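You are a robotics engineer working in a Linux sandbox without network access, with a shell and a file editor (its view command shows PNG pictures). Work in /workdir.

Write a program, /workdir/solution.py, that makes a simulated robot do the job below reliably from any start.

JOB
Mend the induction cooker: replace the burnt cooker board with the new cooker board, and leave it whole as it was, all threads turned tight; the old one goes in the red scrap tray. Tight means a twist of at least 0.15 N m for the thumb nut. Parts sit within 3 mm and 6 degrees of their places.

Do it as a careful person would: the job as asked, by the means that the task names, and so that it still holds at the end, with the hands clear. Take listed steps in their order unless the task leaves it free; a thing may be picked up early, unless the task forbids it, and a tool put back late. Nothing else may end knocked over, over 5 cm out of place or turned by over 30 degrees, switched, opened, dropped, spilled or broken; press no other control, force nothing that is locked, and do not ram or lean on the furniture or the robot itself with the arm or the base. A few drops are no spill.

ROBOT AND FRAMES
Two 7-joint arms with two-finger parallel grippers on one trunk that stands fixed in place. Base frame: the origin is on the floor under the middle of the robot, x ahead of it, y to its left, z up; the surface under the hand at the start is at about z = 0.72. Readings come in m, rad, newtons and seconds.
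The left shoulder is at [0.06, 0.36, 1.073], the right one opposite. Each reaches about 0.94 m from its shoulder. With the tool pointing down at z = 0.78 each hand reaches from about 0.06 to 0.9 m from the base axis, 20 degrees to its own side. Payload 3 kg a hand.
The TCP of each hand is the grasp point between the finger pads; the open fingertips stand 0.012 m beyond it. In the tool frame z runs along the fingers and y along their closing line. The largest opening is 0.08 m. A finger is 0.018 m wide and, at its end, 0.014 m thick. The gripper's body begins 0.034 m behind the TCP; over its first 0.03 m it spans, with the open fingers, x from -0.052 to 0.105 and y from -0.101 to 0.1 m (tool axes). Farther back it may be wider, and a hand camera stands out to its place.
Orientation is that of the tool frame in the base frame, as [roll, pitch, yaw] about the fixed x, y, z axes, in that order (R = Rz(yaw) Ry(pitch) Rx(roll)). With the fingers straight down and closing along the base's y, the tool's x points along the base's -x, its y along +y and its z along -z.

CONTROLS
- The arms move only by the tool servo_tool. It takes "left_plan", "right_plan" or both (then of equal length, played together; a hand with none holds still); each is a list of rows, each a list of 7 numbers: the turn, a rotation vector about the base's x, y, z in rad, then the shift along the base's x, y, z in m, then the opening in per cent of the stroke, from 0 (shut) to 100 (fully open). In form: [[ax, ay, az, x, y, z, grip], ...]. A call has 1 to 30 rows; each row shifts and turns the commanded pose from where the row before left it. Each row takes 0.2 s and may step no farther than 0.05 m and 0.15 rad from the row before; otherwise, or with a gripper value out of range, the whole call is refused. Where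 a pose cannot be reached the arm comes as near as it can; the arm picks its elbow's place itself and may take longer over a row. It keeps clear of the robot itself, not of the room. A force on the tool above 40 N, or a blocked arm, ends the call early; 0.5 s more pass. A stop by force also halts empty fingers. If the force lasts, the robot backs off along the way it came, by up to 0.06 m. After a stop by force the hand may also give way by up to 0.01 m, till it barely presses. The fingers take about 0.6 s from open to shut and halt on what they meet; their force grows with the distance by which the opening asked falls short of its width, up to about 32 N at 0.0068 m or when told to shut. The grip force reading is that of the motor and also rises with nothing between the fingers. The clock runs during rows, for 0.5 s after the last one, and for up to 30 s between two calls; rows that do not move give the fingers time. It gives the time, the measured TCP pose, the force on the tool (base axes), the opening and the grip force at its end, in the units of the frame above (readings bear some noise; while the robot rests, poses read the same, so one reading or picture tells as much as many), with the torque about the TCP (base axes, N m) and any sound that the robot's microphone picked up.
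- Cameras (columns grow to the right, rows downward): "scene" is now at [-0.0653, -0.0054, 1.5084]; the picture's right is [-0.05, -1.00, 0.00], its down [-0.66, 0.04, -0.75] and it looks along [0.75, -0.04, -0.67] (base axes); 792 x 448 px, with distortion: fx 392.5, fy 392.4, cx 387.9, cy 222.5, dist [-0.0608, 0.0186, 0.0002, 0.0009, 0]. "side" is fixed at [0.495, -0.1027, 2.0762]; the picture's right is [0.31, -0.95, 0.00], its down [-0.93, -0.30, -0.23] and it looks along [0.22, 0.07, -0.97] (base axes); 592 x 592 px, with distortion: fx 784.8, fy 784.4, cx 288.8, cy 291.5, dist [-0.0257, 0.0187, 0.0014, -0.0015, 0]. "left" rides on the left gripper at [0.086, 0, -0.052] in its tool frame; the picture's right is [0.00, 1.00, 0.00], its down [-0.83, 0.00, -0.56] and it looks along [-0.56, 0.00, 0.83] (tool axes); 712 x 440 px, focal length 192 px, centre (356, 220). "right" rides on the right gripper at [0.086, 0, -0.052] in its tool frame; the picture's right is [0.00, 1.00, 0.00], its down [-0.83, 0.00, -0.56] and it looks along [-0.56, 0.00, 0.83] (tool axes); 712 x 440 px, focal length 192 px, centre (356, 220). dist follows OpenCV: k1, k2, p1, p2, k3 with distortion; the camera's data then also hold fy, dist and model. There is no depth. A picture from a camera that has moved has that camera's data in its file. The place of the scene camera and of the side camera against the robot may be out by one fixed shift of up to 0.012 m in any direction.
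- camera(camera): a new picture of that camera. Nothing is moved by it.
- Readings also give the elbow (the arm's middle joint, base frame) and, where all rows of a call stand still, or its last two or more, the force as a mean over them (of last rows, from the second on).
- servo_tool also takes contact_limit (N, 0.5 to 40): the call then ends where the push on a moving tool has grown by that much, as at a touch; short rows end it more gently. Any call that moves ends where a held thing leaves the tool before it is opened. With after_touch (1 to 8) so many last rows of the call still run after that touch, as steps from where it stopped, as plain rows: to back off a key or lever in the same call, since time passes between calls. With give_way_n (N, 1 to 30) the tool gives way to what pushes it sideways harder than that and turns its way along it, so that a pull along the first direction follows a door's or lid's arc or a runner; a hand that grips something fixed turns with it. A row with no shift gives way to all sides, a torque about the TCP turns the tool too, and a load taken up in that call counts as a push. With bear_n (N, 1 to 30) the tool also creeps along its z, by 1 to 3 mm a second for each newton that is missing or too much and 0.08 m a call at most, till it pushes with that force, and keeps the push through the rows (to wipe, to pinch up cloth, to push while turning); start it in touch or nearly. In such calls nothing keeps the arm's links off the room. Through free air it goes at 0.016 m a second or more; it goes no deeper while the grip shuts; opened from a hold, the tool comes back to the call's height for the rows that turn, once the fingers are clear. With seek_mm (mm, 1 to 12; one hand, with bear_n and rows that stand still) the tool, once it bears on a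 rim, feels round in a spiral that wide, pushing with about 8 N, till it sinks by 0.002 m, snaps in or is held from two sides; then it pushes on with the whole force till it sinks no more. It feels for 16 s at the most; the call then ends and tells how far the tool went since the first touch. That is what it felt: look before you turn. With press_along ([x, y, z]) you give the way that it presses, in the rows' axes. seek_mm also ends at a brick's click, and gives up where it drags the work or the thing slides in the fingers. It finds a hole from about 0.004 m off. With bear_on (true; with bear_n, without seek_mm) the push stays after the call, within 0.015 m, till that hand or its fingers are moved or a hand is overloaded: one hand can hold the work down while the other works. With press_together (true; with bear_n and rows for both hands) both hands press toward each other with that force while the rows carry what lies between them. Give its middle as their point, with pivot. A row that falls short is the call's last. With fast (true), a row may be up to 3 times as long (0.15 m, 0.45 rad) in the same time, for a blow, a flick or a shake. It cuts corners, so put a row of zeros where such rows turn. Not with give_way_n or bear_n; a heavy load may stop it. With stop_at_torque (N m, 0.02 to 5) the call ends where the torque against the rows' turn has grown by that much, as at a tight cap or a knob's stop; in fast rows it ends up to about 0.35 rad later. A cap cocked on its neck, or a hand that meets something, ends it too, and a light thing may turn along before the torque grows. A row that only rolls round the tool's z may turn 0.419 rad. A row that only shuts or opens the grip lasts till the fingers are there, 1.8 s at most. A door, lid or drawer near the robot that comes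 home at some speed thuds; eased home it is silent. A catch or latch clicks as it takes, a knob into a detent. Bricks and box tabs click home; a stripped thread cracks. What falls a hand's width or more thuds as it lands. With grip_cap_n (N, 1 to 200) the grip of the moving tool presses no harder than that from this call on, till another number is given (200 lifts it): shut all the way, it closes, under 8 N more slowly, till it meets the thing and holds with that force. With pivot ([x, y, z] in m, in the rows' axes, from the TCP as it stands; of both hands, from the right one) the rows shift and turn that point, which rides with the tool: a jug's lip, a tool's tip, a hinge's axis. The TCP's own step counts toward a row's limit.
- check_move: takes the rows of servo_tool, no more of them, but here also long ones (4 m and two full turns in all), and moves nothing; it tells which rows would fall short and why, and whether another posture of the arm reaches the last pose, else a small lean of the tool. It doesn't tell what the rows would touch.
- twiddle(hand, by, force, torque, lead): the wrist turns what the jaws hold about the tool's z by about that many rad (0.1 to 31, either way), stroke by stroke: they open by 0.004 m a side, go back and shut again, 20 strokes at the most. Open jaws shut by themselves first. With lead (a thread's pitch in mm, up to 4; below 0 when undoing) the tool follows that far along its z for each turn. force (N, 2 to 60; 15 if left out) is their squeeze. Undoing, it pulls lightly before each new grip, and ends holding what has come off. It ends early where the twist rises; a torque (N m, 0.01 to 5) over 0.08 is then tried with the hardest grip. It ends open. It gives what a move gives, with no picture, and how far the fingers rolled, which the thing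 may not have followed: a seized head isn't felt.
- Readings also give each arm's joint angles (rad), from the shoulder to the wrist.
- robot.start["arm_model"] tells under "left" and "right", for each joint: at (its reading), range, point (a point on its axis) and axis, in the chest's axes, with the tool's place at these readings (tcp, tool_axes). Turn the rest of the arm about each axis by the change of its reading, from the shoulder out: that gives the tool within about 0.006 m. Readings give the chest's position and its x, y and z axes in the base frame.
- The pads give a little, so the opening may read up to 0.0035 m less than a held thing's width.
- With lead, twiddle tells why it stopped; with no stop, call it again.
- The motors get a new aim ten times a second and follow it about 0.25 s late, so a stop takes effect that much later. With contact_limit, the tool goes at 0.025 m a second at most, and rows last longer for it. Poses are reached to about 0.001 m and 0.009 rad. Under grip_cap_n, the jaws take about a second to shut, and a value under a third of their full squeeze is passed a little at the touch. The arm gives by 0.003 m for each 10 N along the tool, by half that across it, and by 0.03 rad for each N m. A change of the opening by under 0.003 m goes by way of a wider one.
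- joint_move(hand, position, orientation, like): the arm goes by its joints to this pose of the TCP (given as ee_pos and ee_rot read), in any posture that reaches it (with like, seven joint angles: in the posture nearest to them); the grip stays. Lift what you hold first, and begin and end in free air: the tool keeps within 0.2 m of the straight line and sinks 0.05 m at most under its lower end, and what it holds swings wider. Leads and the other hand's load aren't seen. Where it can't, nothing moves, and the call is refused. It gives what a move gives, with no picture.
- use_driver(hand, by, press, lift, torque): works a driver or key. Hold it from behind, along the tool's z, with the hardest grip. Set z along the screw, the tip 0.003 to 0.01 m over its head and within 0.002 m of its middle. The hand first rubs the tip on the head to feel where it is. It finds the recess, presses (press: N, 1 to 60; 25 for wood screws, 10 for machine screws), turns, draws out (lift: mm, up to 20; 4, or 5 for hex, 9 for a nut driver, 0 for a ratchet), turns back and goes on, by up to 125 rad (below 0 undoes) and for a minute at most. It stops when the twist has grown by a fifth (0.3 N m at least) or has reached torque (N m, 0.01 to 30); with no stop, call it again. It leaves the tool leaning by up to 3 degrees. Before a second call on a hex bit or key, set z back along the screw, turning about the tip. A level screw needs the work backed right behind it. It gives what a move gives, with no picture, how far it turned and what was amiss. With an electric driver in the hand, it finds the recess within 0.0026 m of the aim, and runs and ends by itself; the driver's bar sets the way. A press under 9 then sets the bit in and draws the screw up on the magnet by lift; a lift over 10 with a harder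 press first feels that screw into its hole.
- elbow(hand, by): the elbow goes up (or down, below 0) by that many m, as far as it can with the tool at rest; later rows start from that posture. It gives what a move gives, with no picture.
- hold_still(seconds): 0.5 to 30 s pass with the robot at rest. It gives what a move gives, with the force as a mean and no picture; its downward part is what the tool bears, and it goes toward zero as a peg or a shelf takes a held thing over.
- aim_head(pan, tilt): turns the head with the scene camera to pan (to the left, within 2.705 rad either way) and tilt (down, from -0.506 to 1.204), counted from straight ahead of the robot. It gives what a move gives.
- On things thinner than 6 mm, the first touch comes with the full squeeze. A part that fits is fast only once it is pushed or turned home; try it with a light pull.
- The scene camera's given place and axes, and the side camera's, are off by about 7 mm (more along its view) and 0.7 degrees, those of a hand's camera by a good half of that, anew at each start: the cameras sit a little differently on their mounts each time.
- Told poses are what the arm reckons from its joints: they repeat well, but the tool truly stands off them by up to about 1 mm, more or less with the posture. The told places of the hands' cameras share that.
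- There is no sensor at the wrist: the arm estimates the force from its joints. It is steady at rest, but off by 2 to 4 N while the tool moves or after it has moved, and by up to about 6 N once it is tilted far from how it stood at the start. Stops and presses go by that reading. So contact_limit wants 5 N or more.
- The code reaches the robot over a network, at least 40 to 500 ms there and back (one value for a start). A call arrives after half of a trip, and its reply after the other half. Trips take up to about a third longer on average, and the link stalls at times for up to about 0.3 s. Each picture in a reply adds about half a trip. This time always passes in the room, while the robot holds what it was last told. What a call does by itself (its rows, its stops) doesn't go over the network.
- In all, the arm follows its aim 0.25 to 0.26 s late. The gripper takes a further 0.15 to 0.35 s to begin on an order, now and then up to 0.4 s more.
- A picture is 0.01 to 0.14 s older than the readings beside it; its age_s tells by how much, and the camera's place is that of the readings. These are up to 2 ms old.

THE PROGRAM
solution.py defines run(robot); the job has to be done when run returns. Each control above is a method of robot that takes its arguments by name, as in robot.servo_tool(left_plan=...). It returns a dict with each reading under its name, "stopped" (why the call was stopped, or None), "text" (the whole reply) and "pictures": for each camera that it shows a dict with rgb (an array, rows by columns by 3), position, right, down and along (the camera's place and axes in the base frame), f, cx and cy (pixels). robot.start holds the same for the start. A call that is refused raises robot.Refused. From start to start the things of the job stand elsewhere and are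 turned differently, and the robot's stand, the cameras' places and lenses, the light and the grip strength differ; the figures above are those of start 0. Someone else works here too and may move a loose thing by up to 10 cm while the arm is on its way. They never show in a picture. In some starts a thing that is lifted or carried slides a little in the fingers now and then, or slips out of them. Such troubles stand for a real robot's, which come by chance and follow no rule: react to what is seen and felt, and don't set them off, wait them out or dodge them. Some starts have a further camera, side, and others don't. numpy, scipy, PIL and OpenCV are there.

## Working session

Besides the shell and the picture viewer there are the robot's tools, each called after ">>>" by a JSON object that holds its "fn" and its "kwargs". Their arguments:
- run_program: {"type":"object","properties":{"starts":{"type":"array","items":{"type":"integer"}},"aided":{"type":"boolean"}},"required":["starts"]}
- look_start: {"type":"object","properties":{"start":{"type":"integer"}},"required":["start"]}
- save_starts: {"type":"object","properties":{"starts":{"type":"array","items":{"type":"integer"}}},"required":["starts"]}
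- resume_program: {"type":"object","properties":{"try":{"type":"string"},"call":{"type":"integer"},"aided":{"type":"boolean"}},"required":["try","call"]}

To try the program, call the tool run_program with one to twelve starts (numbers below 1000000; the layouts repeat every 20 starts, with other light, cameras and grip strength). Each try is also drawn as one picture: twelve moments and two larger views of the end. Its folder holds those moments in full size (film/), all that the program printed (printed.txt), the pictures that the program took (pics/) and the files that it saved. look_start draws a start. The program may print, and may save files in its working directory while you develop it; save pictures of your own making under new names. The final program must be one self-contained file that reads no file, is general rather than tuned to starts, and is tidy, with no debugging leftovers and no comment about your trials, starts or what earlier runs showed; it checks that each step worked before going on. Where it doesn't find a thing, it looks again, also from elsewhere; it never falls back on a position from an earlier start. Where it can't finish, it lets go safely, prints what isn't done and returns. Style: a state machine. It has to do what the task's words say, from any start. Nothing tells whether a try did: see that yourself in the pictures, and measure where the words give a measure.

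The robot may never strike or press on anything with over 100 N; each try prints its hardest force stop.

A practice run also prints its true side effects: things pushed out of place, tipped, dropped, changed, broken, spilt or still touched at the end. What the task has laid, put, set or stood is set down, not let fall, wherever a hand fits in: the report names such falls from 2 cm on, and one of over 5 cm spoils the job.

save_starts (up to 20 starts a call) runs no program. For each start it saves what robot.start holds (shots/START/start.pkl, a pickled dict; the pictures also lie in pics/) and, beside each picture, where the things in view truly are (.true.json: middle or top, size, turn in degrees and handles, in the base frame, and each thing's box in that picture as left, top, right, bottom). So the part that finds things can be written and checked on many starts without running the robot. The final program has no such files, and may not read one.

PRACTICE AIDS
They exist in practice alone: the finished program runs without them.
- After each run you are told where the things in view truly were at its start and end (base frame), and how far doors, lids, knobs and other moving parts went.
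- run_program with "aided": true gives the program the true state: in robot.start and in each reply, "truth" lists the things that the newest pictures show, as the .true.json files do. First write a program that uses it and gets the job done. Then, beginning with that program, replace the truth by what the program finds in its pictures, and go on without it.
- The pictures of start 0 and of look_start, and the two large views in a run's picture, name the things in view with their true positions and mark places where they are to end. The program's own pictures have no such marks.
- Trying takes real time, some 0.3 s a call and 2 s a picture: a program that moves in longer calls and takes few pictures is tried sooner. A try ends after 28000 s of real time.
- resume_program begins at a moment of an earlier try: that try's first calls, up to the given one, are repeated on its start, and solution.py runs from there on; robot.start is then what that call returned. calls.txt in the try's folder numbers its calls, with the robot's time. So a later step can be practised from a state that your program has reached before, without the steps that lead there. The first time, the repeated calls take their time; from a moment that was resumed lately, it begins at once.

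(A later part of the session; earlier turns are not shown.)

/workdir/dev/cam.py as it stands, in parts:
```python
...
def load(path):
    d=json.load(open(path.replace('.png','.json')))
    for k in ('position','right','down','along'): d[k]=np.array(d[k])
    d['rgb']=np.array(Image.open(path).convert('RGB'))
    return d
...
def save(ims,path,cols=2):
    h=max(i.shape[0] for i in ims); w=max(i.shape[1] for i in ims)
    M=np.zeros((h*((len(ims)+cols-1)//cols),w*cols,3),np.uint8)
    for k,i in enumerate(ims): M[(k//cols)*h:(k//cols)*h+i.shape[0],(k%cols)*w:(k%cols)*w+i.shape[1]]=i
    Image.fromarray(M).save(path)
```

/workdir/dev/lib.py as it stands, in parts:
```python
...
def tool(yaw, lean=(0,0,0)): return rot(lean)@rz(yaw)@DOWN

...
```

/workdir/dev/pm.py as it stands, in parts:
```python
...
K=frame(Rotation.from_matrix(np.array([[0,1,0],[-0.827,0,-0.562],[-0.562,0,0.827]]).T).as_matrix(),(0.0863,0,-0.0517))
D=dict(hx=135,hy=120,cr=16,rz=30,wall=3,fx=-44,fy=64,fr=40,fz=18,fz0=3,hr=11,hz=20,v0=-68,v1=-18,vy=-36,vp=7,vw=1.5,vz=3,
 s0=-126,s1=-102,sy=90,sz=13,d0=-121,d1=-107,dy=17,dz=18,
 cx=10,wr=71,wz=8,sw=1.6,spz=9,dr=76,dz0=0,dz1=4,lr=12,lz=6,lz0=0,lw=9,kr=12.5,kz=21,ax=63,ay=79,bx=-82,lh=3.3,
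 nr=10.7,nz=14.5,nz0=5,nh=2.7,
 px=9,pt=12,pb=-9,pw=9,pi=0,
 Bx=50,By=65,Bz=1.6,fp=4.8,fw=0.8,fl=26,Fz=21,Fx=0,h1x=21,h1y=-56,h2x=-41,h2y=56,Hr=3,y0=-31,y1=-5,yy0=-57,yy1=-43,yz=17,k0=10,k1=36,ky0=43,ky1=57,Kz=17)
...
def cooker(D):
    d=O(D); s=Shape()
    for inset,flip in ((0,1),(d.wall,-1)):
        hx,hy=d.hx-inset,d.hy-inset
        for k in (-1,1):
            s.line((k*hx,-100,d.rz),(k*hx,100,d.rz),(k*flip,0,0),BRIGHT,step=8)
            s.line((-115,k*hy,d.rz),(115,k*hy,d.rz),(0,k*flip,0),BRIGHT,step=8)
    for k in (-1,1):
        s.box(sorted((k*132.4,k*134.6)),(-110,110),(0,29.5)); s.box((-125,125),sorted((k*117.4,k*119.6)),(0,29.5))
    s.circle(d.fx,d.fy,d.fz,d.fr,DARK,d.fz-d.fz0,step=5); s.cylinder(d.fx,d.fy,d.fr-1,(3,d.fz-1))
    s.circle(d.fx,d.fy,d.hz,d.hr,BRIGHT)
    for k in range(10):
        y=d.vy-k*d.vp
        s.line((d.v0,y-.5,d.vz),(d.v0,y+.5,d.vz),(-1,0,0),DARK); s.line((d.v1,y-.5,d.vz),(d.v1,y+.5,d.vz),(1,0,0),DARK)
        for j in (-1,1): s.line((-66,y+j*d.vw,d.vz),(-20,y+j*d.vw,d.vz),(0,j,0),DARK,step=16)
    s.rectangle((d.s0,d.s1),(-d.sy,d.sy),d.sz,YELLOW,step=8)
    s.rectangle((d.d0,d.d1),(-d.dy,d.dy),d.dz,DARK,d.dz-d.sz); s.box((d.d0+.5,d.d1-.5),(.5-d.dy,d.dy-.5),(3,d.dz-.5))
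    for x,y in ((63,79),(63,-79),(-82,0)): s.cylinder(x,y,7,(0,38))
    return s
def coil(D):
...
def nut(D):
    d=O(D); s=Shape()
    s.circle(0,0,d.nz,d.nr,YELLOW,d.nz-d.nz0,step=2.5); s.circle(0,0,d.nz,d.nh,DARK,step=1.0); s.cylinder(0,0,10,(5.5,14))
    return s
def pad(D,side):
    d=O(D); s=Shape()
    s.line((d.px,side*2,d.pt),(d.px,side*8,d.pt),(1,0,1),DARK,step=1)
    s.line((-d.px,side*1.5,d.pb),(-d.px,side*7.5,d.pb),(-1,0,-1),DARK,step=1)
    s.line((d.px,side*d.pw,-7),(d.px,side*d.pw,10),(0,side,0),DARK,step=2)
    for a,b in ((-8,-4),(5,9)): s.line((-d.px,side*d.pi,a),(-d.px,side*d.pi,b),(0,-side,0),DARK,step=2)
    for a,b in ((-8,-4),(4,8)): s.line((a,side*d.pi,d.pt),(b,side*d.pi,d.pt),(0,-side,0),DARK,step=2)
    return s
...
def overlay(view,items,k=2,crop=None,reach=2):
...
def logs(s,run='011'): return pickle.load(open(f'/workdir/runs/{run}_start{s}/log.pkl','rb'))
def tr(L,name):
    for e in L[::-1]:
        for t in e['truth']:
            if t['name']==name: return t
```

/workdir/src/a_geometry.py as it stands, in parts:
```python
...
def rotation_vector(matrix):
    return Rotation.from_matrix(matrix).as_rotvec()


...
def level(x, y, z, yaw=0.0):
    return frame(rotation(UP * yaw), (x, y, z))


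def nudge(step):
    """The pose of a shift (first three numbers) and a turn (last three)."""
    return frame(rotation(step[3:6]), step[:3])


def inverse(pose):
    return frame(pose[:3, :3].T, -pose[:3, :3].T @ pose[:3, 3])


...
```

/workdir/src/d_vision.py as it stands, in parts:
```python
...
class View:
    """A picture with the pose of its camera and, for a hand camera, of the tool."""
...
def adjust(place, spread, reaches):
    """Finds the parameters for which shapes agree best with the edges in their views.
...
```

View /workdir/dev/a.png

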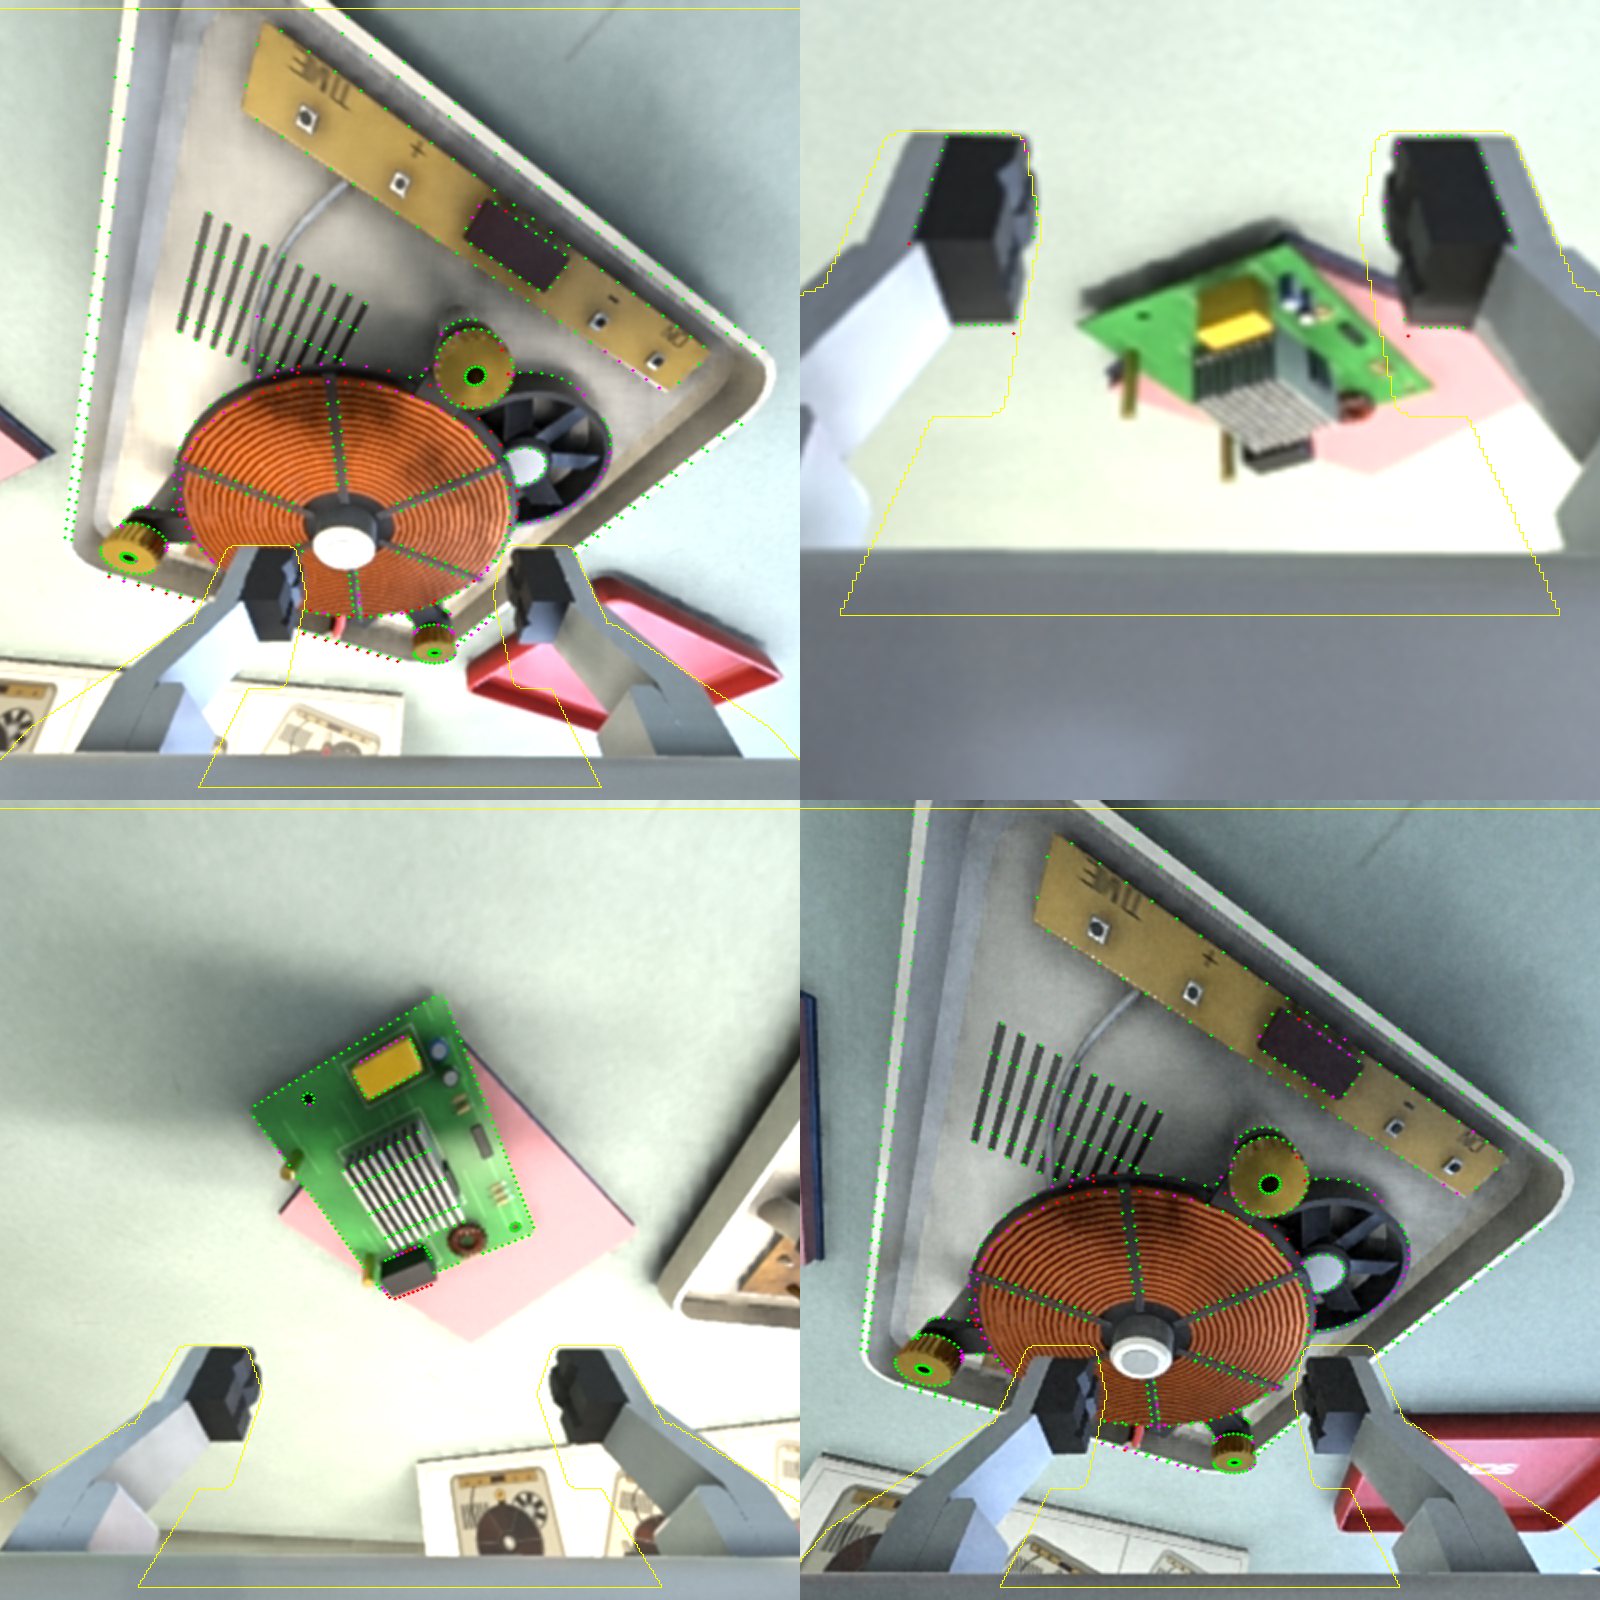

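```bash
cd /workdir; sed -i 's/((-8,-4),(5,9)): s.line((-d.px/((-5,-3),(5,8)): s.line((-d.px/; s/(d.px,side\*d.pw,-7),(d.px,side\*d.pw,10)/(d.px,side*d.pw,-4.5),(d.px,side*d.pw,8.5)/; s/s.box((d.d0+.5,d.d1-.5),(.5-d.dy,d.dy-.5),(3,d.dz-.5))/s.box((d.d0+.5,d.d1-.5),(.5-d.dy,d.dy-.5),(15,d.dz-.5))/' dev/pm.py; python dev/bundle.py | cut -c1-900 | head -5; cat > dev/t.py <<'E'
exec(open('dev/pm.py').read())
mounts=pickle.load(open('dev/mounts.pkl','rb'))
ck,co,nu=cooker(D),coil(D),nut(D)
def parts(P):
    pc=P@level(D['cx']*MM,0,.038); pn=[P@level(x*MM,y*MM,.044) for x,y in ((63,79),(63,-79),(-82,0))]
    al=[(ck,P),(co,pc)]+[(nu,p) for p in pn]
    return [(s,p,al[:i]+al[i+1:],True) for i,(s,p) in enumerate(al)]
R=[]
for s in (0,1,4,6,7,9,10,12,15):
    L=logs(s); c=tr(L,'opened induction cooker')['centre']; P=level(c[0],c[1],.72)
    for e in L[:-1]:
        if e['tag']!='cooker': continue
        M=nudge(mounts[s,e['hand']]); v=View(e['pic'],M,K,e['w'])
        x,cnt=adjust(lambda x:[(v,v.told@M@nudge(x),*p) for p in parts(P)],[.003]*3+[.02]*3,(4,3,2,1.5,1.5))
        T=v.told@M@nudge(x)@inverse(K@M)
        R.append(np.r_[T[:3,3]-v.tool[:3,3],rotation_vector(T[:3,:3]@v.tool[:3,:3].T),T[:3,3]-e['p'],rotation_vector(T[:3,:3]@e['R'].T),T[:3,3]-e['cp']]*1e3)
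        if s in(0,4): print(s,e['hand'][0],R[-1].round(1))
print(np.mean(R,0).round(2),'\n',np.std(R,0).round(2))
E
python dev/t.py
```

```text
5 {'pl': (np.float64(0.65), np.float64(0.34)), 'pr': (np.float64(0.63), np.float64(0.36)), 'ck': (np.float64(0.76), np.float64(0.32)), 'co': (np.float64(0.62), np.float64(0.4)), 'nu': (np.float64(0.76), np.float64(0.37)), 'bo': (np.float64(0.73), np.float64(0.3))}
2 {'pl': (np.float64(0.69), np.float64(0.29)), 'pr': (np.float64(0.72), np.float64(0.3)), 'ck': (np.float64(0.83), np.float64(0.29)), 'co': (np.float64(0.68), np.float64(0.38)), 'nu': (np.float64(0.83), np.float64(0.35)), 'bo': (np.float64(0.78), np.float64(0.26))}
1.5 {'pl': (np.float64(0.7), np.float64(0.27)), 'pr': (np.float64(0.71), np.float64(0.28)), 'ck': (np.float64(0.84), np.float64(0.26)), 'co': (np.float64(0.68), np.float64(0.36)), 'nu': (np.float64(0.84), np.float64(0.35)), 'bo': (np.float64(0.85), np.float64(0.25))}
hx=135.38 hy=120.35 cr=16.00 rz=30.00 wall=3.21 fx=-45.11 fy=60.18 fr=39.96 fz=25.66 fz0=6.86 hr=11.12 hz=25.14 v0=-70.09 v1=-20.10 vy=-36.17 vp=7.01 vw=1.42 vz=7.09 s0=-126.03 s1=-104.43 sy=94.89 sz=15.55 d0=-122.87 d1=-109.51 dy=18.00 dz=21.27 cx=12.00 wr=72.80 wz=7.20 sw=1.72 spz=8.66 dr=76.88 dz0=1.33 dz1=3.96 lr=10.99 lz=6.23 lz0=0.94 lw=8.62 kr=12.50 kz=21.00 ax=63.32 ay=79.02 bx=-82.20 lh=3.30 nr=11.26 nz=15.05 nz0=5.35 nh=3.09 px=8.40 pt=9.61 pb=-5.89 pw=9.57 pi=0.02 Bx=50.46 By=65.64 Bz=1.68 fp=4.79 fw=1.12 fl=25.49 Fz=24.30 Fx=0.01 h1x=22.17 h1y=-56.44 h2x=-41.26 h2y=56.48 Hr=2.65 y0=-31.28 y1=-5.33 yy0=-58.73 yy1=-46.02 yz=17.70 k0=10.64 k1=38.83 ky0=43.18 ky1=57.06 Kz=22.48
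view err [0.56 0.47 0.84 2.11 1.56 1.49]
0 r [ 0.9  0.6 -0.2 -0.9  0.8  0.9 -0.2  0.3 -0.2  2.9 -1.2  0.8 -0.2  0.7
 -0.1]
0 r [ 0.7  0.5 -0.1  0.9  0.6  1.5  0.1 -0.1  0.4  1.9  0.6 -2.3 -0.2 -0.2
  0.9]
0 r [ 0.3  0.4 -0.   0.5 -0.6  0.5 -0.2  0.2  0.5  1.  -0.9 -2.5 -0.5 -0.4
  0.4]
0 r [ 0.5  0.1  0.1  0.8  0.2  1.5 -0.2 -0.1  0.2  1.7  0.2 -2.3  0.3 -0.6
  0.3]
0 r [ 0.7  0.6 -0.   0.7  0.5  1.   0.   0.1  0.  -1.1 -0.2  2.9  0.3  0.5
  1. ]
0 l [ 0.1 -0.3  0.1  0.   0.7  0.4 -0.6 -0.8 -0.  -2.2 -1.9 -2.7 -1.1 -0.3
  0.3]
0 l [ 0.1  0.1  0.1  0.7  0.4  0.4  0.1  0.4 -0.1 -0.4 -0.5  1.7 -0.3  0.5
 -0.1]
0 l [ 0.4  0.  -0.   0.9  0.1 -0.8  0.2  0.2 -0.   0.2 -0.8  0.8 -0.   0.3
  0.2]
0 l [-0.1 -0.4 -0.   0.3 -0.6 -0.2 -0.   0.  -0.1 -0.5 -1.6  1.6 -0.2  0.7
  0.2]
0 l [-0.1  0.2 -0.2  0.   0.3 -0.1 -0.6  0.2 -0.   0.1 -0.5 -4.2  0.3  0.6
  0.4]
4 r [ 1.2 -1.8 -2.1 -9.  -5.6  1.3  1.  -0.8 -2.  -9.1 -7.1 -0.4  1.6 -1.4
 -1. ]
4 r [ 1.2 -1.3 -1.9  0.8 -8.9  1.2  1.  -0.8 -1.9  1.9 -9.3 -0.5  1.2 -0.4
 -1.3]
4 r [ 0.3 -1.3 -2.2  7.2 -3.7  0.7  0.5 -0.6 -2.   8.4 -4.8 -4.3  0.4 -0.7
 -1.7]
4 r [ 0.2 -1.8 -2.6  3.5  6.3  1.7  0.8 -1.7 -1.7  3.8  3.4  0.1  0.8 -1.1
 -2.2]
4 r [  1.1  -1.5  -2.2  -4.4  -9.7   1.3   0.9  -0.4  -2.2  -5.5 -10.3   4.4
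   1.3   0.   -1.2]
4 l [-0.6 -0.5  0.5  0.5  2.9  0.9 -0.1 -0.   0.3 -0.1  1.5 -1.1 -0.4 -0.2
 -0.3]
4 l [-0.6  0.1  0.2  1.8  0.4  1.1 -0.4 -0.1  0.2  0.2 -0.1  4.7 -0.4  0.5
  0.1]
4 l [-0.3  0.2  0.2 -0.4 -1.8  0.8 -0.3  0.2  0.2 -0.3 -1.1  2.4 -0.1  0.5
  0.1]
4 l [-0.1 -0.2  0.2 -1.8 -0.8  0.9  0.5  0.1  0.7 -2.3 -1.5  2.8 -0.1 -0.
 -0.1]
4 l [-0.6 -0.2  0.2  1.2  0.9  0.7 -0.7 -0.1  0.2  0.9  0.9 -3.7  0.  -0.4
  0.5]
[ 0.01  0.15 -0.26  0.17  0.21  0.22 -0.12  0.11 -0.22  0.14 -0.2   0.08
 -0.06  0.11  0.07] 
 [0.8  0.92 0.7  1.96 2.21 1.37 0.7  0.63 0.67 2.13 2.19 2.79 0.81 0.76
 0.7 ]
```

```bash
cd /workdir; cat > dev/t.py <<'E'
exec(open('dev/pm.py').read())
np.set_printoptions(linewidth=200,suppress=True)
mounts=pickle.load(open('dev/mounts.pkl','rb'))
ck,co,nu=cooker(D),coil(D),nut(D); pads={s:pad(D,s) for s in (-1,1)}
def parts(P):
    pc=P@level(D['cx']*MM,0,.038); pn=[P@level(x*MM,y*MM,.044) for x,y in ((63,79),(63,-79),(-82,0))]
    al=[(ck,P),(co,pc)]+[(nu,p) for p in pn]
    return [(s,p,al[:i]+al[i+1:],True) for i,(s,p) in enumerate(al)]
R=[];ims=[]
for s in (0,1,4,6,7,9,10,12,15):
  L=logs(s); c=tr(L,'opened induction cooker')['centre']; P=level(c[0],c[1],.72)
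  for h in ('right','left'):
    M=nudge(mounts[s,h]); V=[View(e['pic'],M,K,e['w']) for e in L[:-1] if e['hand']==h and e['tag']=='cooker'][:4]
    x,cnt=adjust(lambda x:[(v,v.told@M@nudge(x[:6]),*p) for v in V for p in parts(P@nudge(x[6:]))],[.005]*3+[.02]*3+[.003,.003,0,0,0,.01],(4,3,2,1.5,1.5))
    M=M@nudge(x[:6]); W=[View(e['pic'],M,K,e['w']) for e in L[:-1] if e['hand']==h and e['tag']=='pads']
    y,c2=adjust(lambda y:[(v,v.told@M,pads[k],v.tool@nudge(y)@level(0,k*v.opening/2,0),(),False) for v in W for k in (-1,1)],[.003]*3+[0]*3,(4,3,2,1.5,1.5))
    print(s,h[0],(x*1e3).round(1),(cnt.sum(0)[1]/cnt.sum(0)[0]).round(2),'pads',(y[:3]*1e3).round(2),(c2.sum(0)[1]/c2.sum(0)[0]).round(2)); R.append(y[:3]*1e3)
    if s in (4,10,15): v=W[1]; ims.append(overlay(v,[(pads[k],v.tool@level(0,k*v.opening/2,0),(),False) for k in (-1,1)],4,(256,260,456,360)))
print(np.mean(R,0),np.std(R,0)); C.save(ims,'dev/a.png',2)
E
python dev/t.py
```

```text
0 r [ 0.3  0.1  0.1  0.2 -0.6  0.1 -0.6 -0.4  0.   0.   0.  -1.5] 0.82 pads [-0.21  0.28  0.12] 0.81
0 l [ 0.4 -0.1 -0.2  0.5 -1.5  2.2 -0.2  0.   0.   0.   0.  -2.8] 0.82 pads [ 0.34  0.15 -0.18] 0.73
1 r [ 0.1  0.   0.1  1.3 -0.4  0.   0.6  0.7  0.   0.   0.   0.2] 0.84 pads [0.07 0.09 0.15] 0.82
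1 l [-0.1  0.1 -0.   1.   0.6  1.4  0.  -0.7  0.   0.   0.  -0.7] 0.83 pads [ 0.   -0.06 -0.03] 0.75
4 r [ 0.2 -1.7  2.4 -9.5 -1.9 -3.6 -0.9  1.8  0.   0.   0.   0.9] 0.83 pads [ 0.35  0.26 -0.11] 0.76
4 l [ 0.  -0.1 -0.5  0.6  1.2  0.7  0.4  0.2  0.   0.   0.  -0.7] 0.86 pads [ 0.25  0.18 -0.18] 0.72
6 r [ 0.1 -0.3  0.2  0.6 -0.2  1.4  0.3  1.1  0.   0.   0.  -0.6] 0.84 pads [ 0.22 -0.04  0.42] 0.79
6 l [ 0.1  0.1 -0.1  0.3 -0.8  2.2  0.8  0.6  0.   0.   0.  -1.5] 0.83 pads [ 0.12 -0.09 -0.21] 0.71
7 r [ 1.7  0.1  0.7 -0.1 -1.  -1.3  0.7 -0.9  0.   0.   0.  -0.9] 0.82 pads [-0.12  0.25  0.28] 0.77
7 l [-0.2  0.1 -0.4 -0.3  1.1 -0.1 -0.5  0.1  0.   0.   0.  -0.2] 0.83 pads [ 0.24 -0.06 -0.53] 0.75
9 r [ 0.2  0.1  0.2  0.1  0.6 -1.7  0.4 -0.2  0.   0.   0.   0.4] 0.82 pads [-0.19  0.31  0.08] 0.75
9 l [-0.2  0.2  0.3 -0.2  1.9 -2.   0.3 -0.2  0.   0.   0.   3.6] 0.81 pads [-0.39  0.11  0.17] 0.79
10 r [ 0.   0.1  0.3  0.7 -0.2 -1.9 -0.2 -1.1  0.   0.   0.   0.7] 0.81 pads [-0.2   0.11  0.29] 0.79
10 l [-0.   0.   0.  -0.9 -0.   0.6 -0.3  0.   0.   0.   0.   0.3] 0.81 pads [-0.08 -0.08 -0.08] 0.79
12 r [ 0.2  0.4 -0.3  0.4 -0.8 -0.5  0.1 -0.2  0.   0.   0.  -2.2] 0.84 pads [ 0.06  0.12 -0.56] 0.81
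12 l [ 0.2 -0.2  0.1  1.1  0.6 -0.8  0.6 -0.   0.   0.   0.  -0.4] 0.85 pads [0.17 0.35 0.28] 0.79
15 r [ 1.   0.8  3.5 -3.4  0.1  2.5  0.  -1.1  0.   0.   0.  -0.1] 0.84 pads [-0.07  0.29  0.36] 0.8
15 l [ 0.3 -0.1  0.3  1.  -1.1  0.3 -0.6 -1.4  0.   0.   0.  -2.1] 0.85 pads [-0.08  0.21  0.43] 0.67
[0.02704845 0.13155273 0.04014609] [0.2040663  0.14268444 0.29003127]
```

View /workdir/dev/a.png

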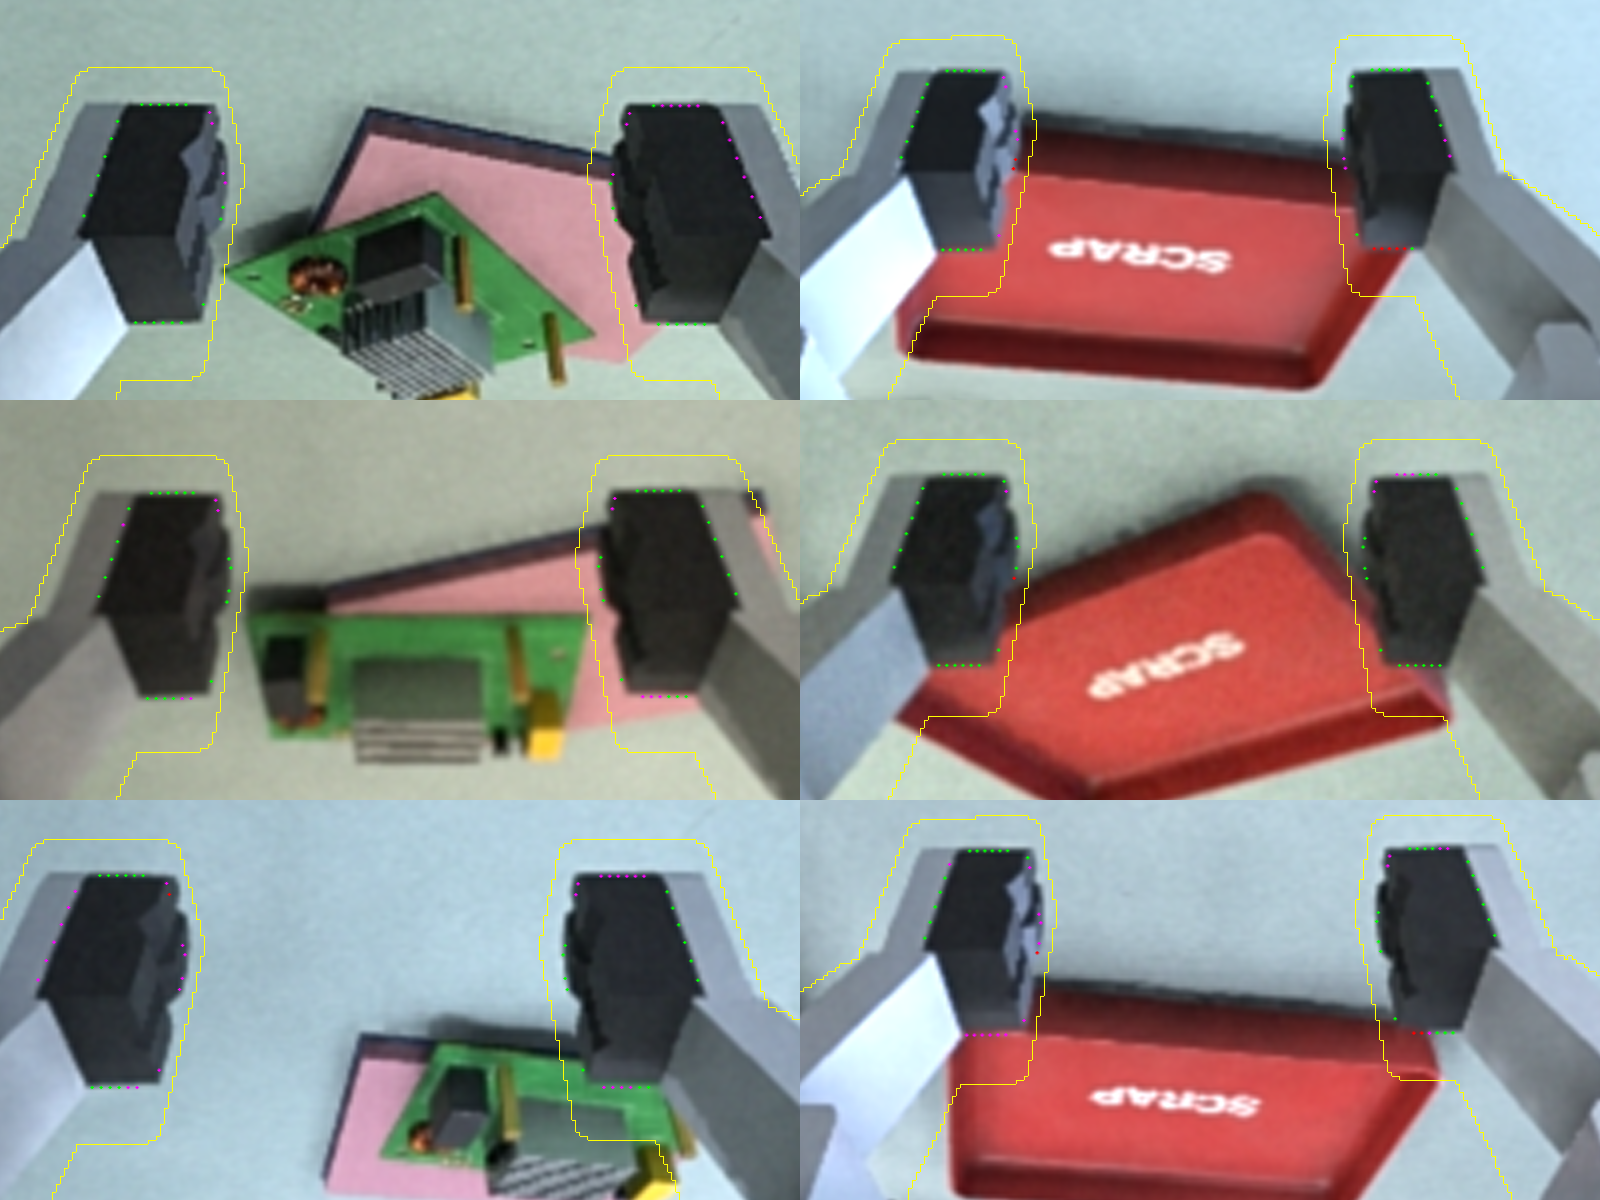

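```bash
cd /workdir; grep -E "^(stroke|turn|rest|open|on stud|STOP)" runs/010_start0/printed.txt | sed 's/right t [0-9.]* //; s/  */ /g' | cut -c1-175 | head -32; cat > dev/t.py <<'E'
exec(open('dev/pm.py').read())
A=[]
for s in (0,1,4,6,7,9,10,12,15):
    for e in logs(s)[:-1]:
        if e['tag']!='pads': A.append(np.r_[e['R'].T@(e['pic']['position']-e['p']),e['R'].T@e['pic']['along']])
print(np.mean(A,0).round(5),(np.std(A,0)/len(A)**.5).round(5))
E
python dev/t.py
```

```text
STOPPED stopped in row 27 (left hand): the force on the tool changed by as much as was asked
STOPPED stopped in row 15 (right hand): the force on the tool changed by as much as was asked
on stud p [ 0.7306 -0.0706 0.7864] yaw 3.007 [ 0. -0.002] F [-1.1 -1. 1.6] T [-0.12 0.1 -0.04] w 0.0208 ff 32.0
stroke 0 [0.73, -0.071, 0.777] 162.0 p [ 0.7303 -0.0706 0.7858] yaw -0.987 [-0.003 -0.003] F [-0.8 -1. -0.4] T [-0.04 0.02 0. ] w 0.0208 ff 32.0
stroke 1 p [ 0.7302 -0.0709 0.7844] yaw -1.004 [-0.006 0. ] F [-1. 0.6 0.4] T [-0.08 0.01 -0.04] w 0.021 ff 31.8
stroke 2 p [ 0.7305 -0.0708 0.7849] yaw -1.002 [-0.004 -0.003] F [ 0.5 -3.3 2.5] T [-0.1 -0.08 -0.03] w 0.021 ff 31.7
stroke 3 p [ 0.7311 -0.0703 0.7842] yaw -1.011 [-0.006 -0.004] F [ 0.8 -3.2 2.7] T [-0.12 0.25 0.03] w 0.0215 ff 32.1
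stroke 4 p [ 0.73 -0.0722 0.7824] yaw -0.999 [-0.009 -0.005] F [-0.1 -5.9 1.5] T [-0.2 0.19 -0.08] w 0.0208 ff 32.0
stroke 5 p [ 0.7301 -0.069 0.7825] yaw -1.000 [-0.009 0.006] F [ 0.3 -4.9 -0.7] T [-0.03 0.14 0.1 ] w 0.0215 ff 31.2
stroke 6 p [ 0.7304 -0.0694 0.782 ] yaw -1.008 [-0.002 -0.006] F [ 0.2 -3.7 2.1] T [-0.16 0.17 0.06] w 0.0208 ff 32.0
stroke 7 [0.73, -0.069, 0.773] 39.0 p [ 0.7301 -0.0702 0.781 ] yaw -1.009 [-0.004 0.002] F [ 0.6 -2.4 1. ] T [-0.13 0.17 0.05] w 0.0215 ff 31.9
stroke 8 [0.729, -0.07, 0.772] -167.0 p [ 0.7296 -0.07 0.7794] yaw -1.001 [-0.006 0.003] F [-0.8 -2.8 -0.5] T [-0.07 0.08 -0.04] w 0.0208 ff 31.9
STOPPED stopped in row 26 (right hand): the torque grew by the amount asked
stroke 9 [0.73, -0.069, 0.772] 6.0 p [ 0.73 -0.0697 0.7821] yaw -0.527 [-0.006 0. ] F [-0.5 0.1 0.8] T [-0.11 0.2 -0.18] w 0.0208 ff 31.9
rest p [ 0.73 -0.0697 0.7821] yaw -0.522 [-0.006 0. ] F [-0.1 1.5 0.4] T [-0.02 -0.01 0.08] w 0.0208 ff 32.0
turn -0.04 [0.73, -0.069, 0.772] 6.0 p [ 0.73 -0.0697 0.7821] yaw -0.554 [ 0.001 -0. ] F [-1. -0.9 1.8] T [-0.17 0.23 0.28] w 0.0208 ff 32.0
turn -0.04 [0.73, -0.069, 0.772] 5.0 p [ 0.7299 -0.0698 0.7821] yaw -0.590 [ 0. -0.] F [-0.7 -1.7 1. ] T [0.04 0.11 0.42] w 0.0208 ff 31.9
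turn -0.04 [0.729, -0.069, 0.772] 3.0 p [ 0.7298 -0.0699 0.7821] yaw -0.631 [ 0. -0.] F [-1. -1.3 1.5] T [-0.02 -0.01 0.36] w 0.0208 ff 31.5
turn -0.04 [0.729, -0.069, 0.772] 2.0 p [ 0.7299 -0.0701 0.7821] yaw -0.673 [0. 0.003] F [-1.8 -1.8 0.5] T [ 0.15 -0.07 0.36] w 0.021 ff 32.1
turn -0.04 [0.729, -0.069, 0.772] 2.0 p [ 0.7298 -0.0701 0.7821] yaw -0.716 [0.001 0.002] F [-0.5 0.7 0.1] T [ 0.05 -0.05 0.29] w 0.021 ff 32.3
turn -0.30 [0.729, -0.069, 0.772] 1.0 p [ 0.7298 -0.0706 0.782 ] yaw -1.020 [-0.003 0.005] F [-5.9 -3.8 1.8] T [-0.13 -0.16 0.14] w 0.0215 ff 31.9
turn 0.04 [0.73, -0.069, 0.772] 1.0 p [ 0.73 -0.0701 0.782 ] yaw -0.994 [-0.004 0.001] F [-1.8 -2.6 0.1] T [-0.05 -0.23 0.01] w 0.0215 ff 32.4
turn 0.04 [0.73, -0.069, 0.772] 2.0 p [ 0.7299 -0.0699 0.7819] yaw -0.948 [ 0. -0.] F [-0.4 -0.3 -0.3] T [-0.12 0.15 -0.05] w 0.0215 ff 32.4
turn 0.04 [0.73, -0.069, 0.772] 2.0 p [ 0.73 -0.07 0.7819] yaw -0.906 [ 0. -0.] F [0.7 0. 0. ] T [-0.1 0.08 -0.1 ] w 0.0215 ff 31.9
turn 0.04 [0.73, -0.069, 0.772] 2.0 p [ 0.7299 -0.0698 0.7819] yaw -0.869 [ 0. -0.] F [-1.1 -0.5 -0.2] T [-0.07 0.06 -0.12] w 0.0215 ff 32.0
turn 0.04 [0.73, -0.069, 0.772] 3.0 p [ 0.7299 -0.0698 0.7819] yaw -0.824 [0.002 0.001] F [-3.9 -1.8 0.9] T [-0.12 0.03 -0.1 ] w 0.0215 ff 32.5
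turn 0.04 [0.73, -0.069, 0.772] 3.0 p [ 0.73 -0.0698 0.7818] yaw -0.787 [-0.001 0.001] F [-3.7 -1.7 0.9] T [-0.14 0.07 -0.13] w 0.0213 ff 31.7
open p [ 0.7299 -0.0698 0.7818] yaw -0.784 [ 0. -0.] F [ 0. -0.4 0.1] T [-0.07 0.1 -0.02] w 0.0323 ff 0.1
STOPPED stopped in row 11 (right hand): the force on the tool changed by as much as was asked
on stud p [0.5854 0.0095 0.787 ] yaw 3.208 [-0. -0.002] F [ 1.4 1.3 -1.1] T [-0.2 0.16 0.09] w 0.0208 ff 31.8
stroke 0 [0.586, 0.01, 0.777] 26.0 p [0.5846 0.0112 0.7866] yaw -0.786 [0.003 0. ] F [-6. -0.1 -2. ] T [ 0.1 -0.03 0. ] w 0.0208 ff 32.3
stroke 1 p [0.5854 0.0085 0.7857] yaw -0.798 [-0.002 0.006] F [-6.5 0. -0.5] T [ 0. -0.08 0.07] w 0.0213 ff 32.5
[ 8.6490e-02  1.0000e-05 -5.1680e-02 -5.6239e-01 -2.0000e-04  8.2688e-01] [5.e-05 6.e-05 3.e-05 1.e-04 2.e-04 6.e-05]
```

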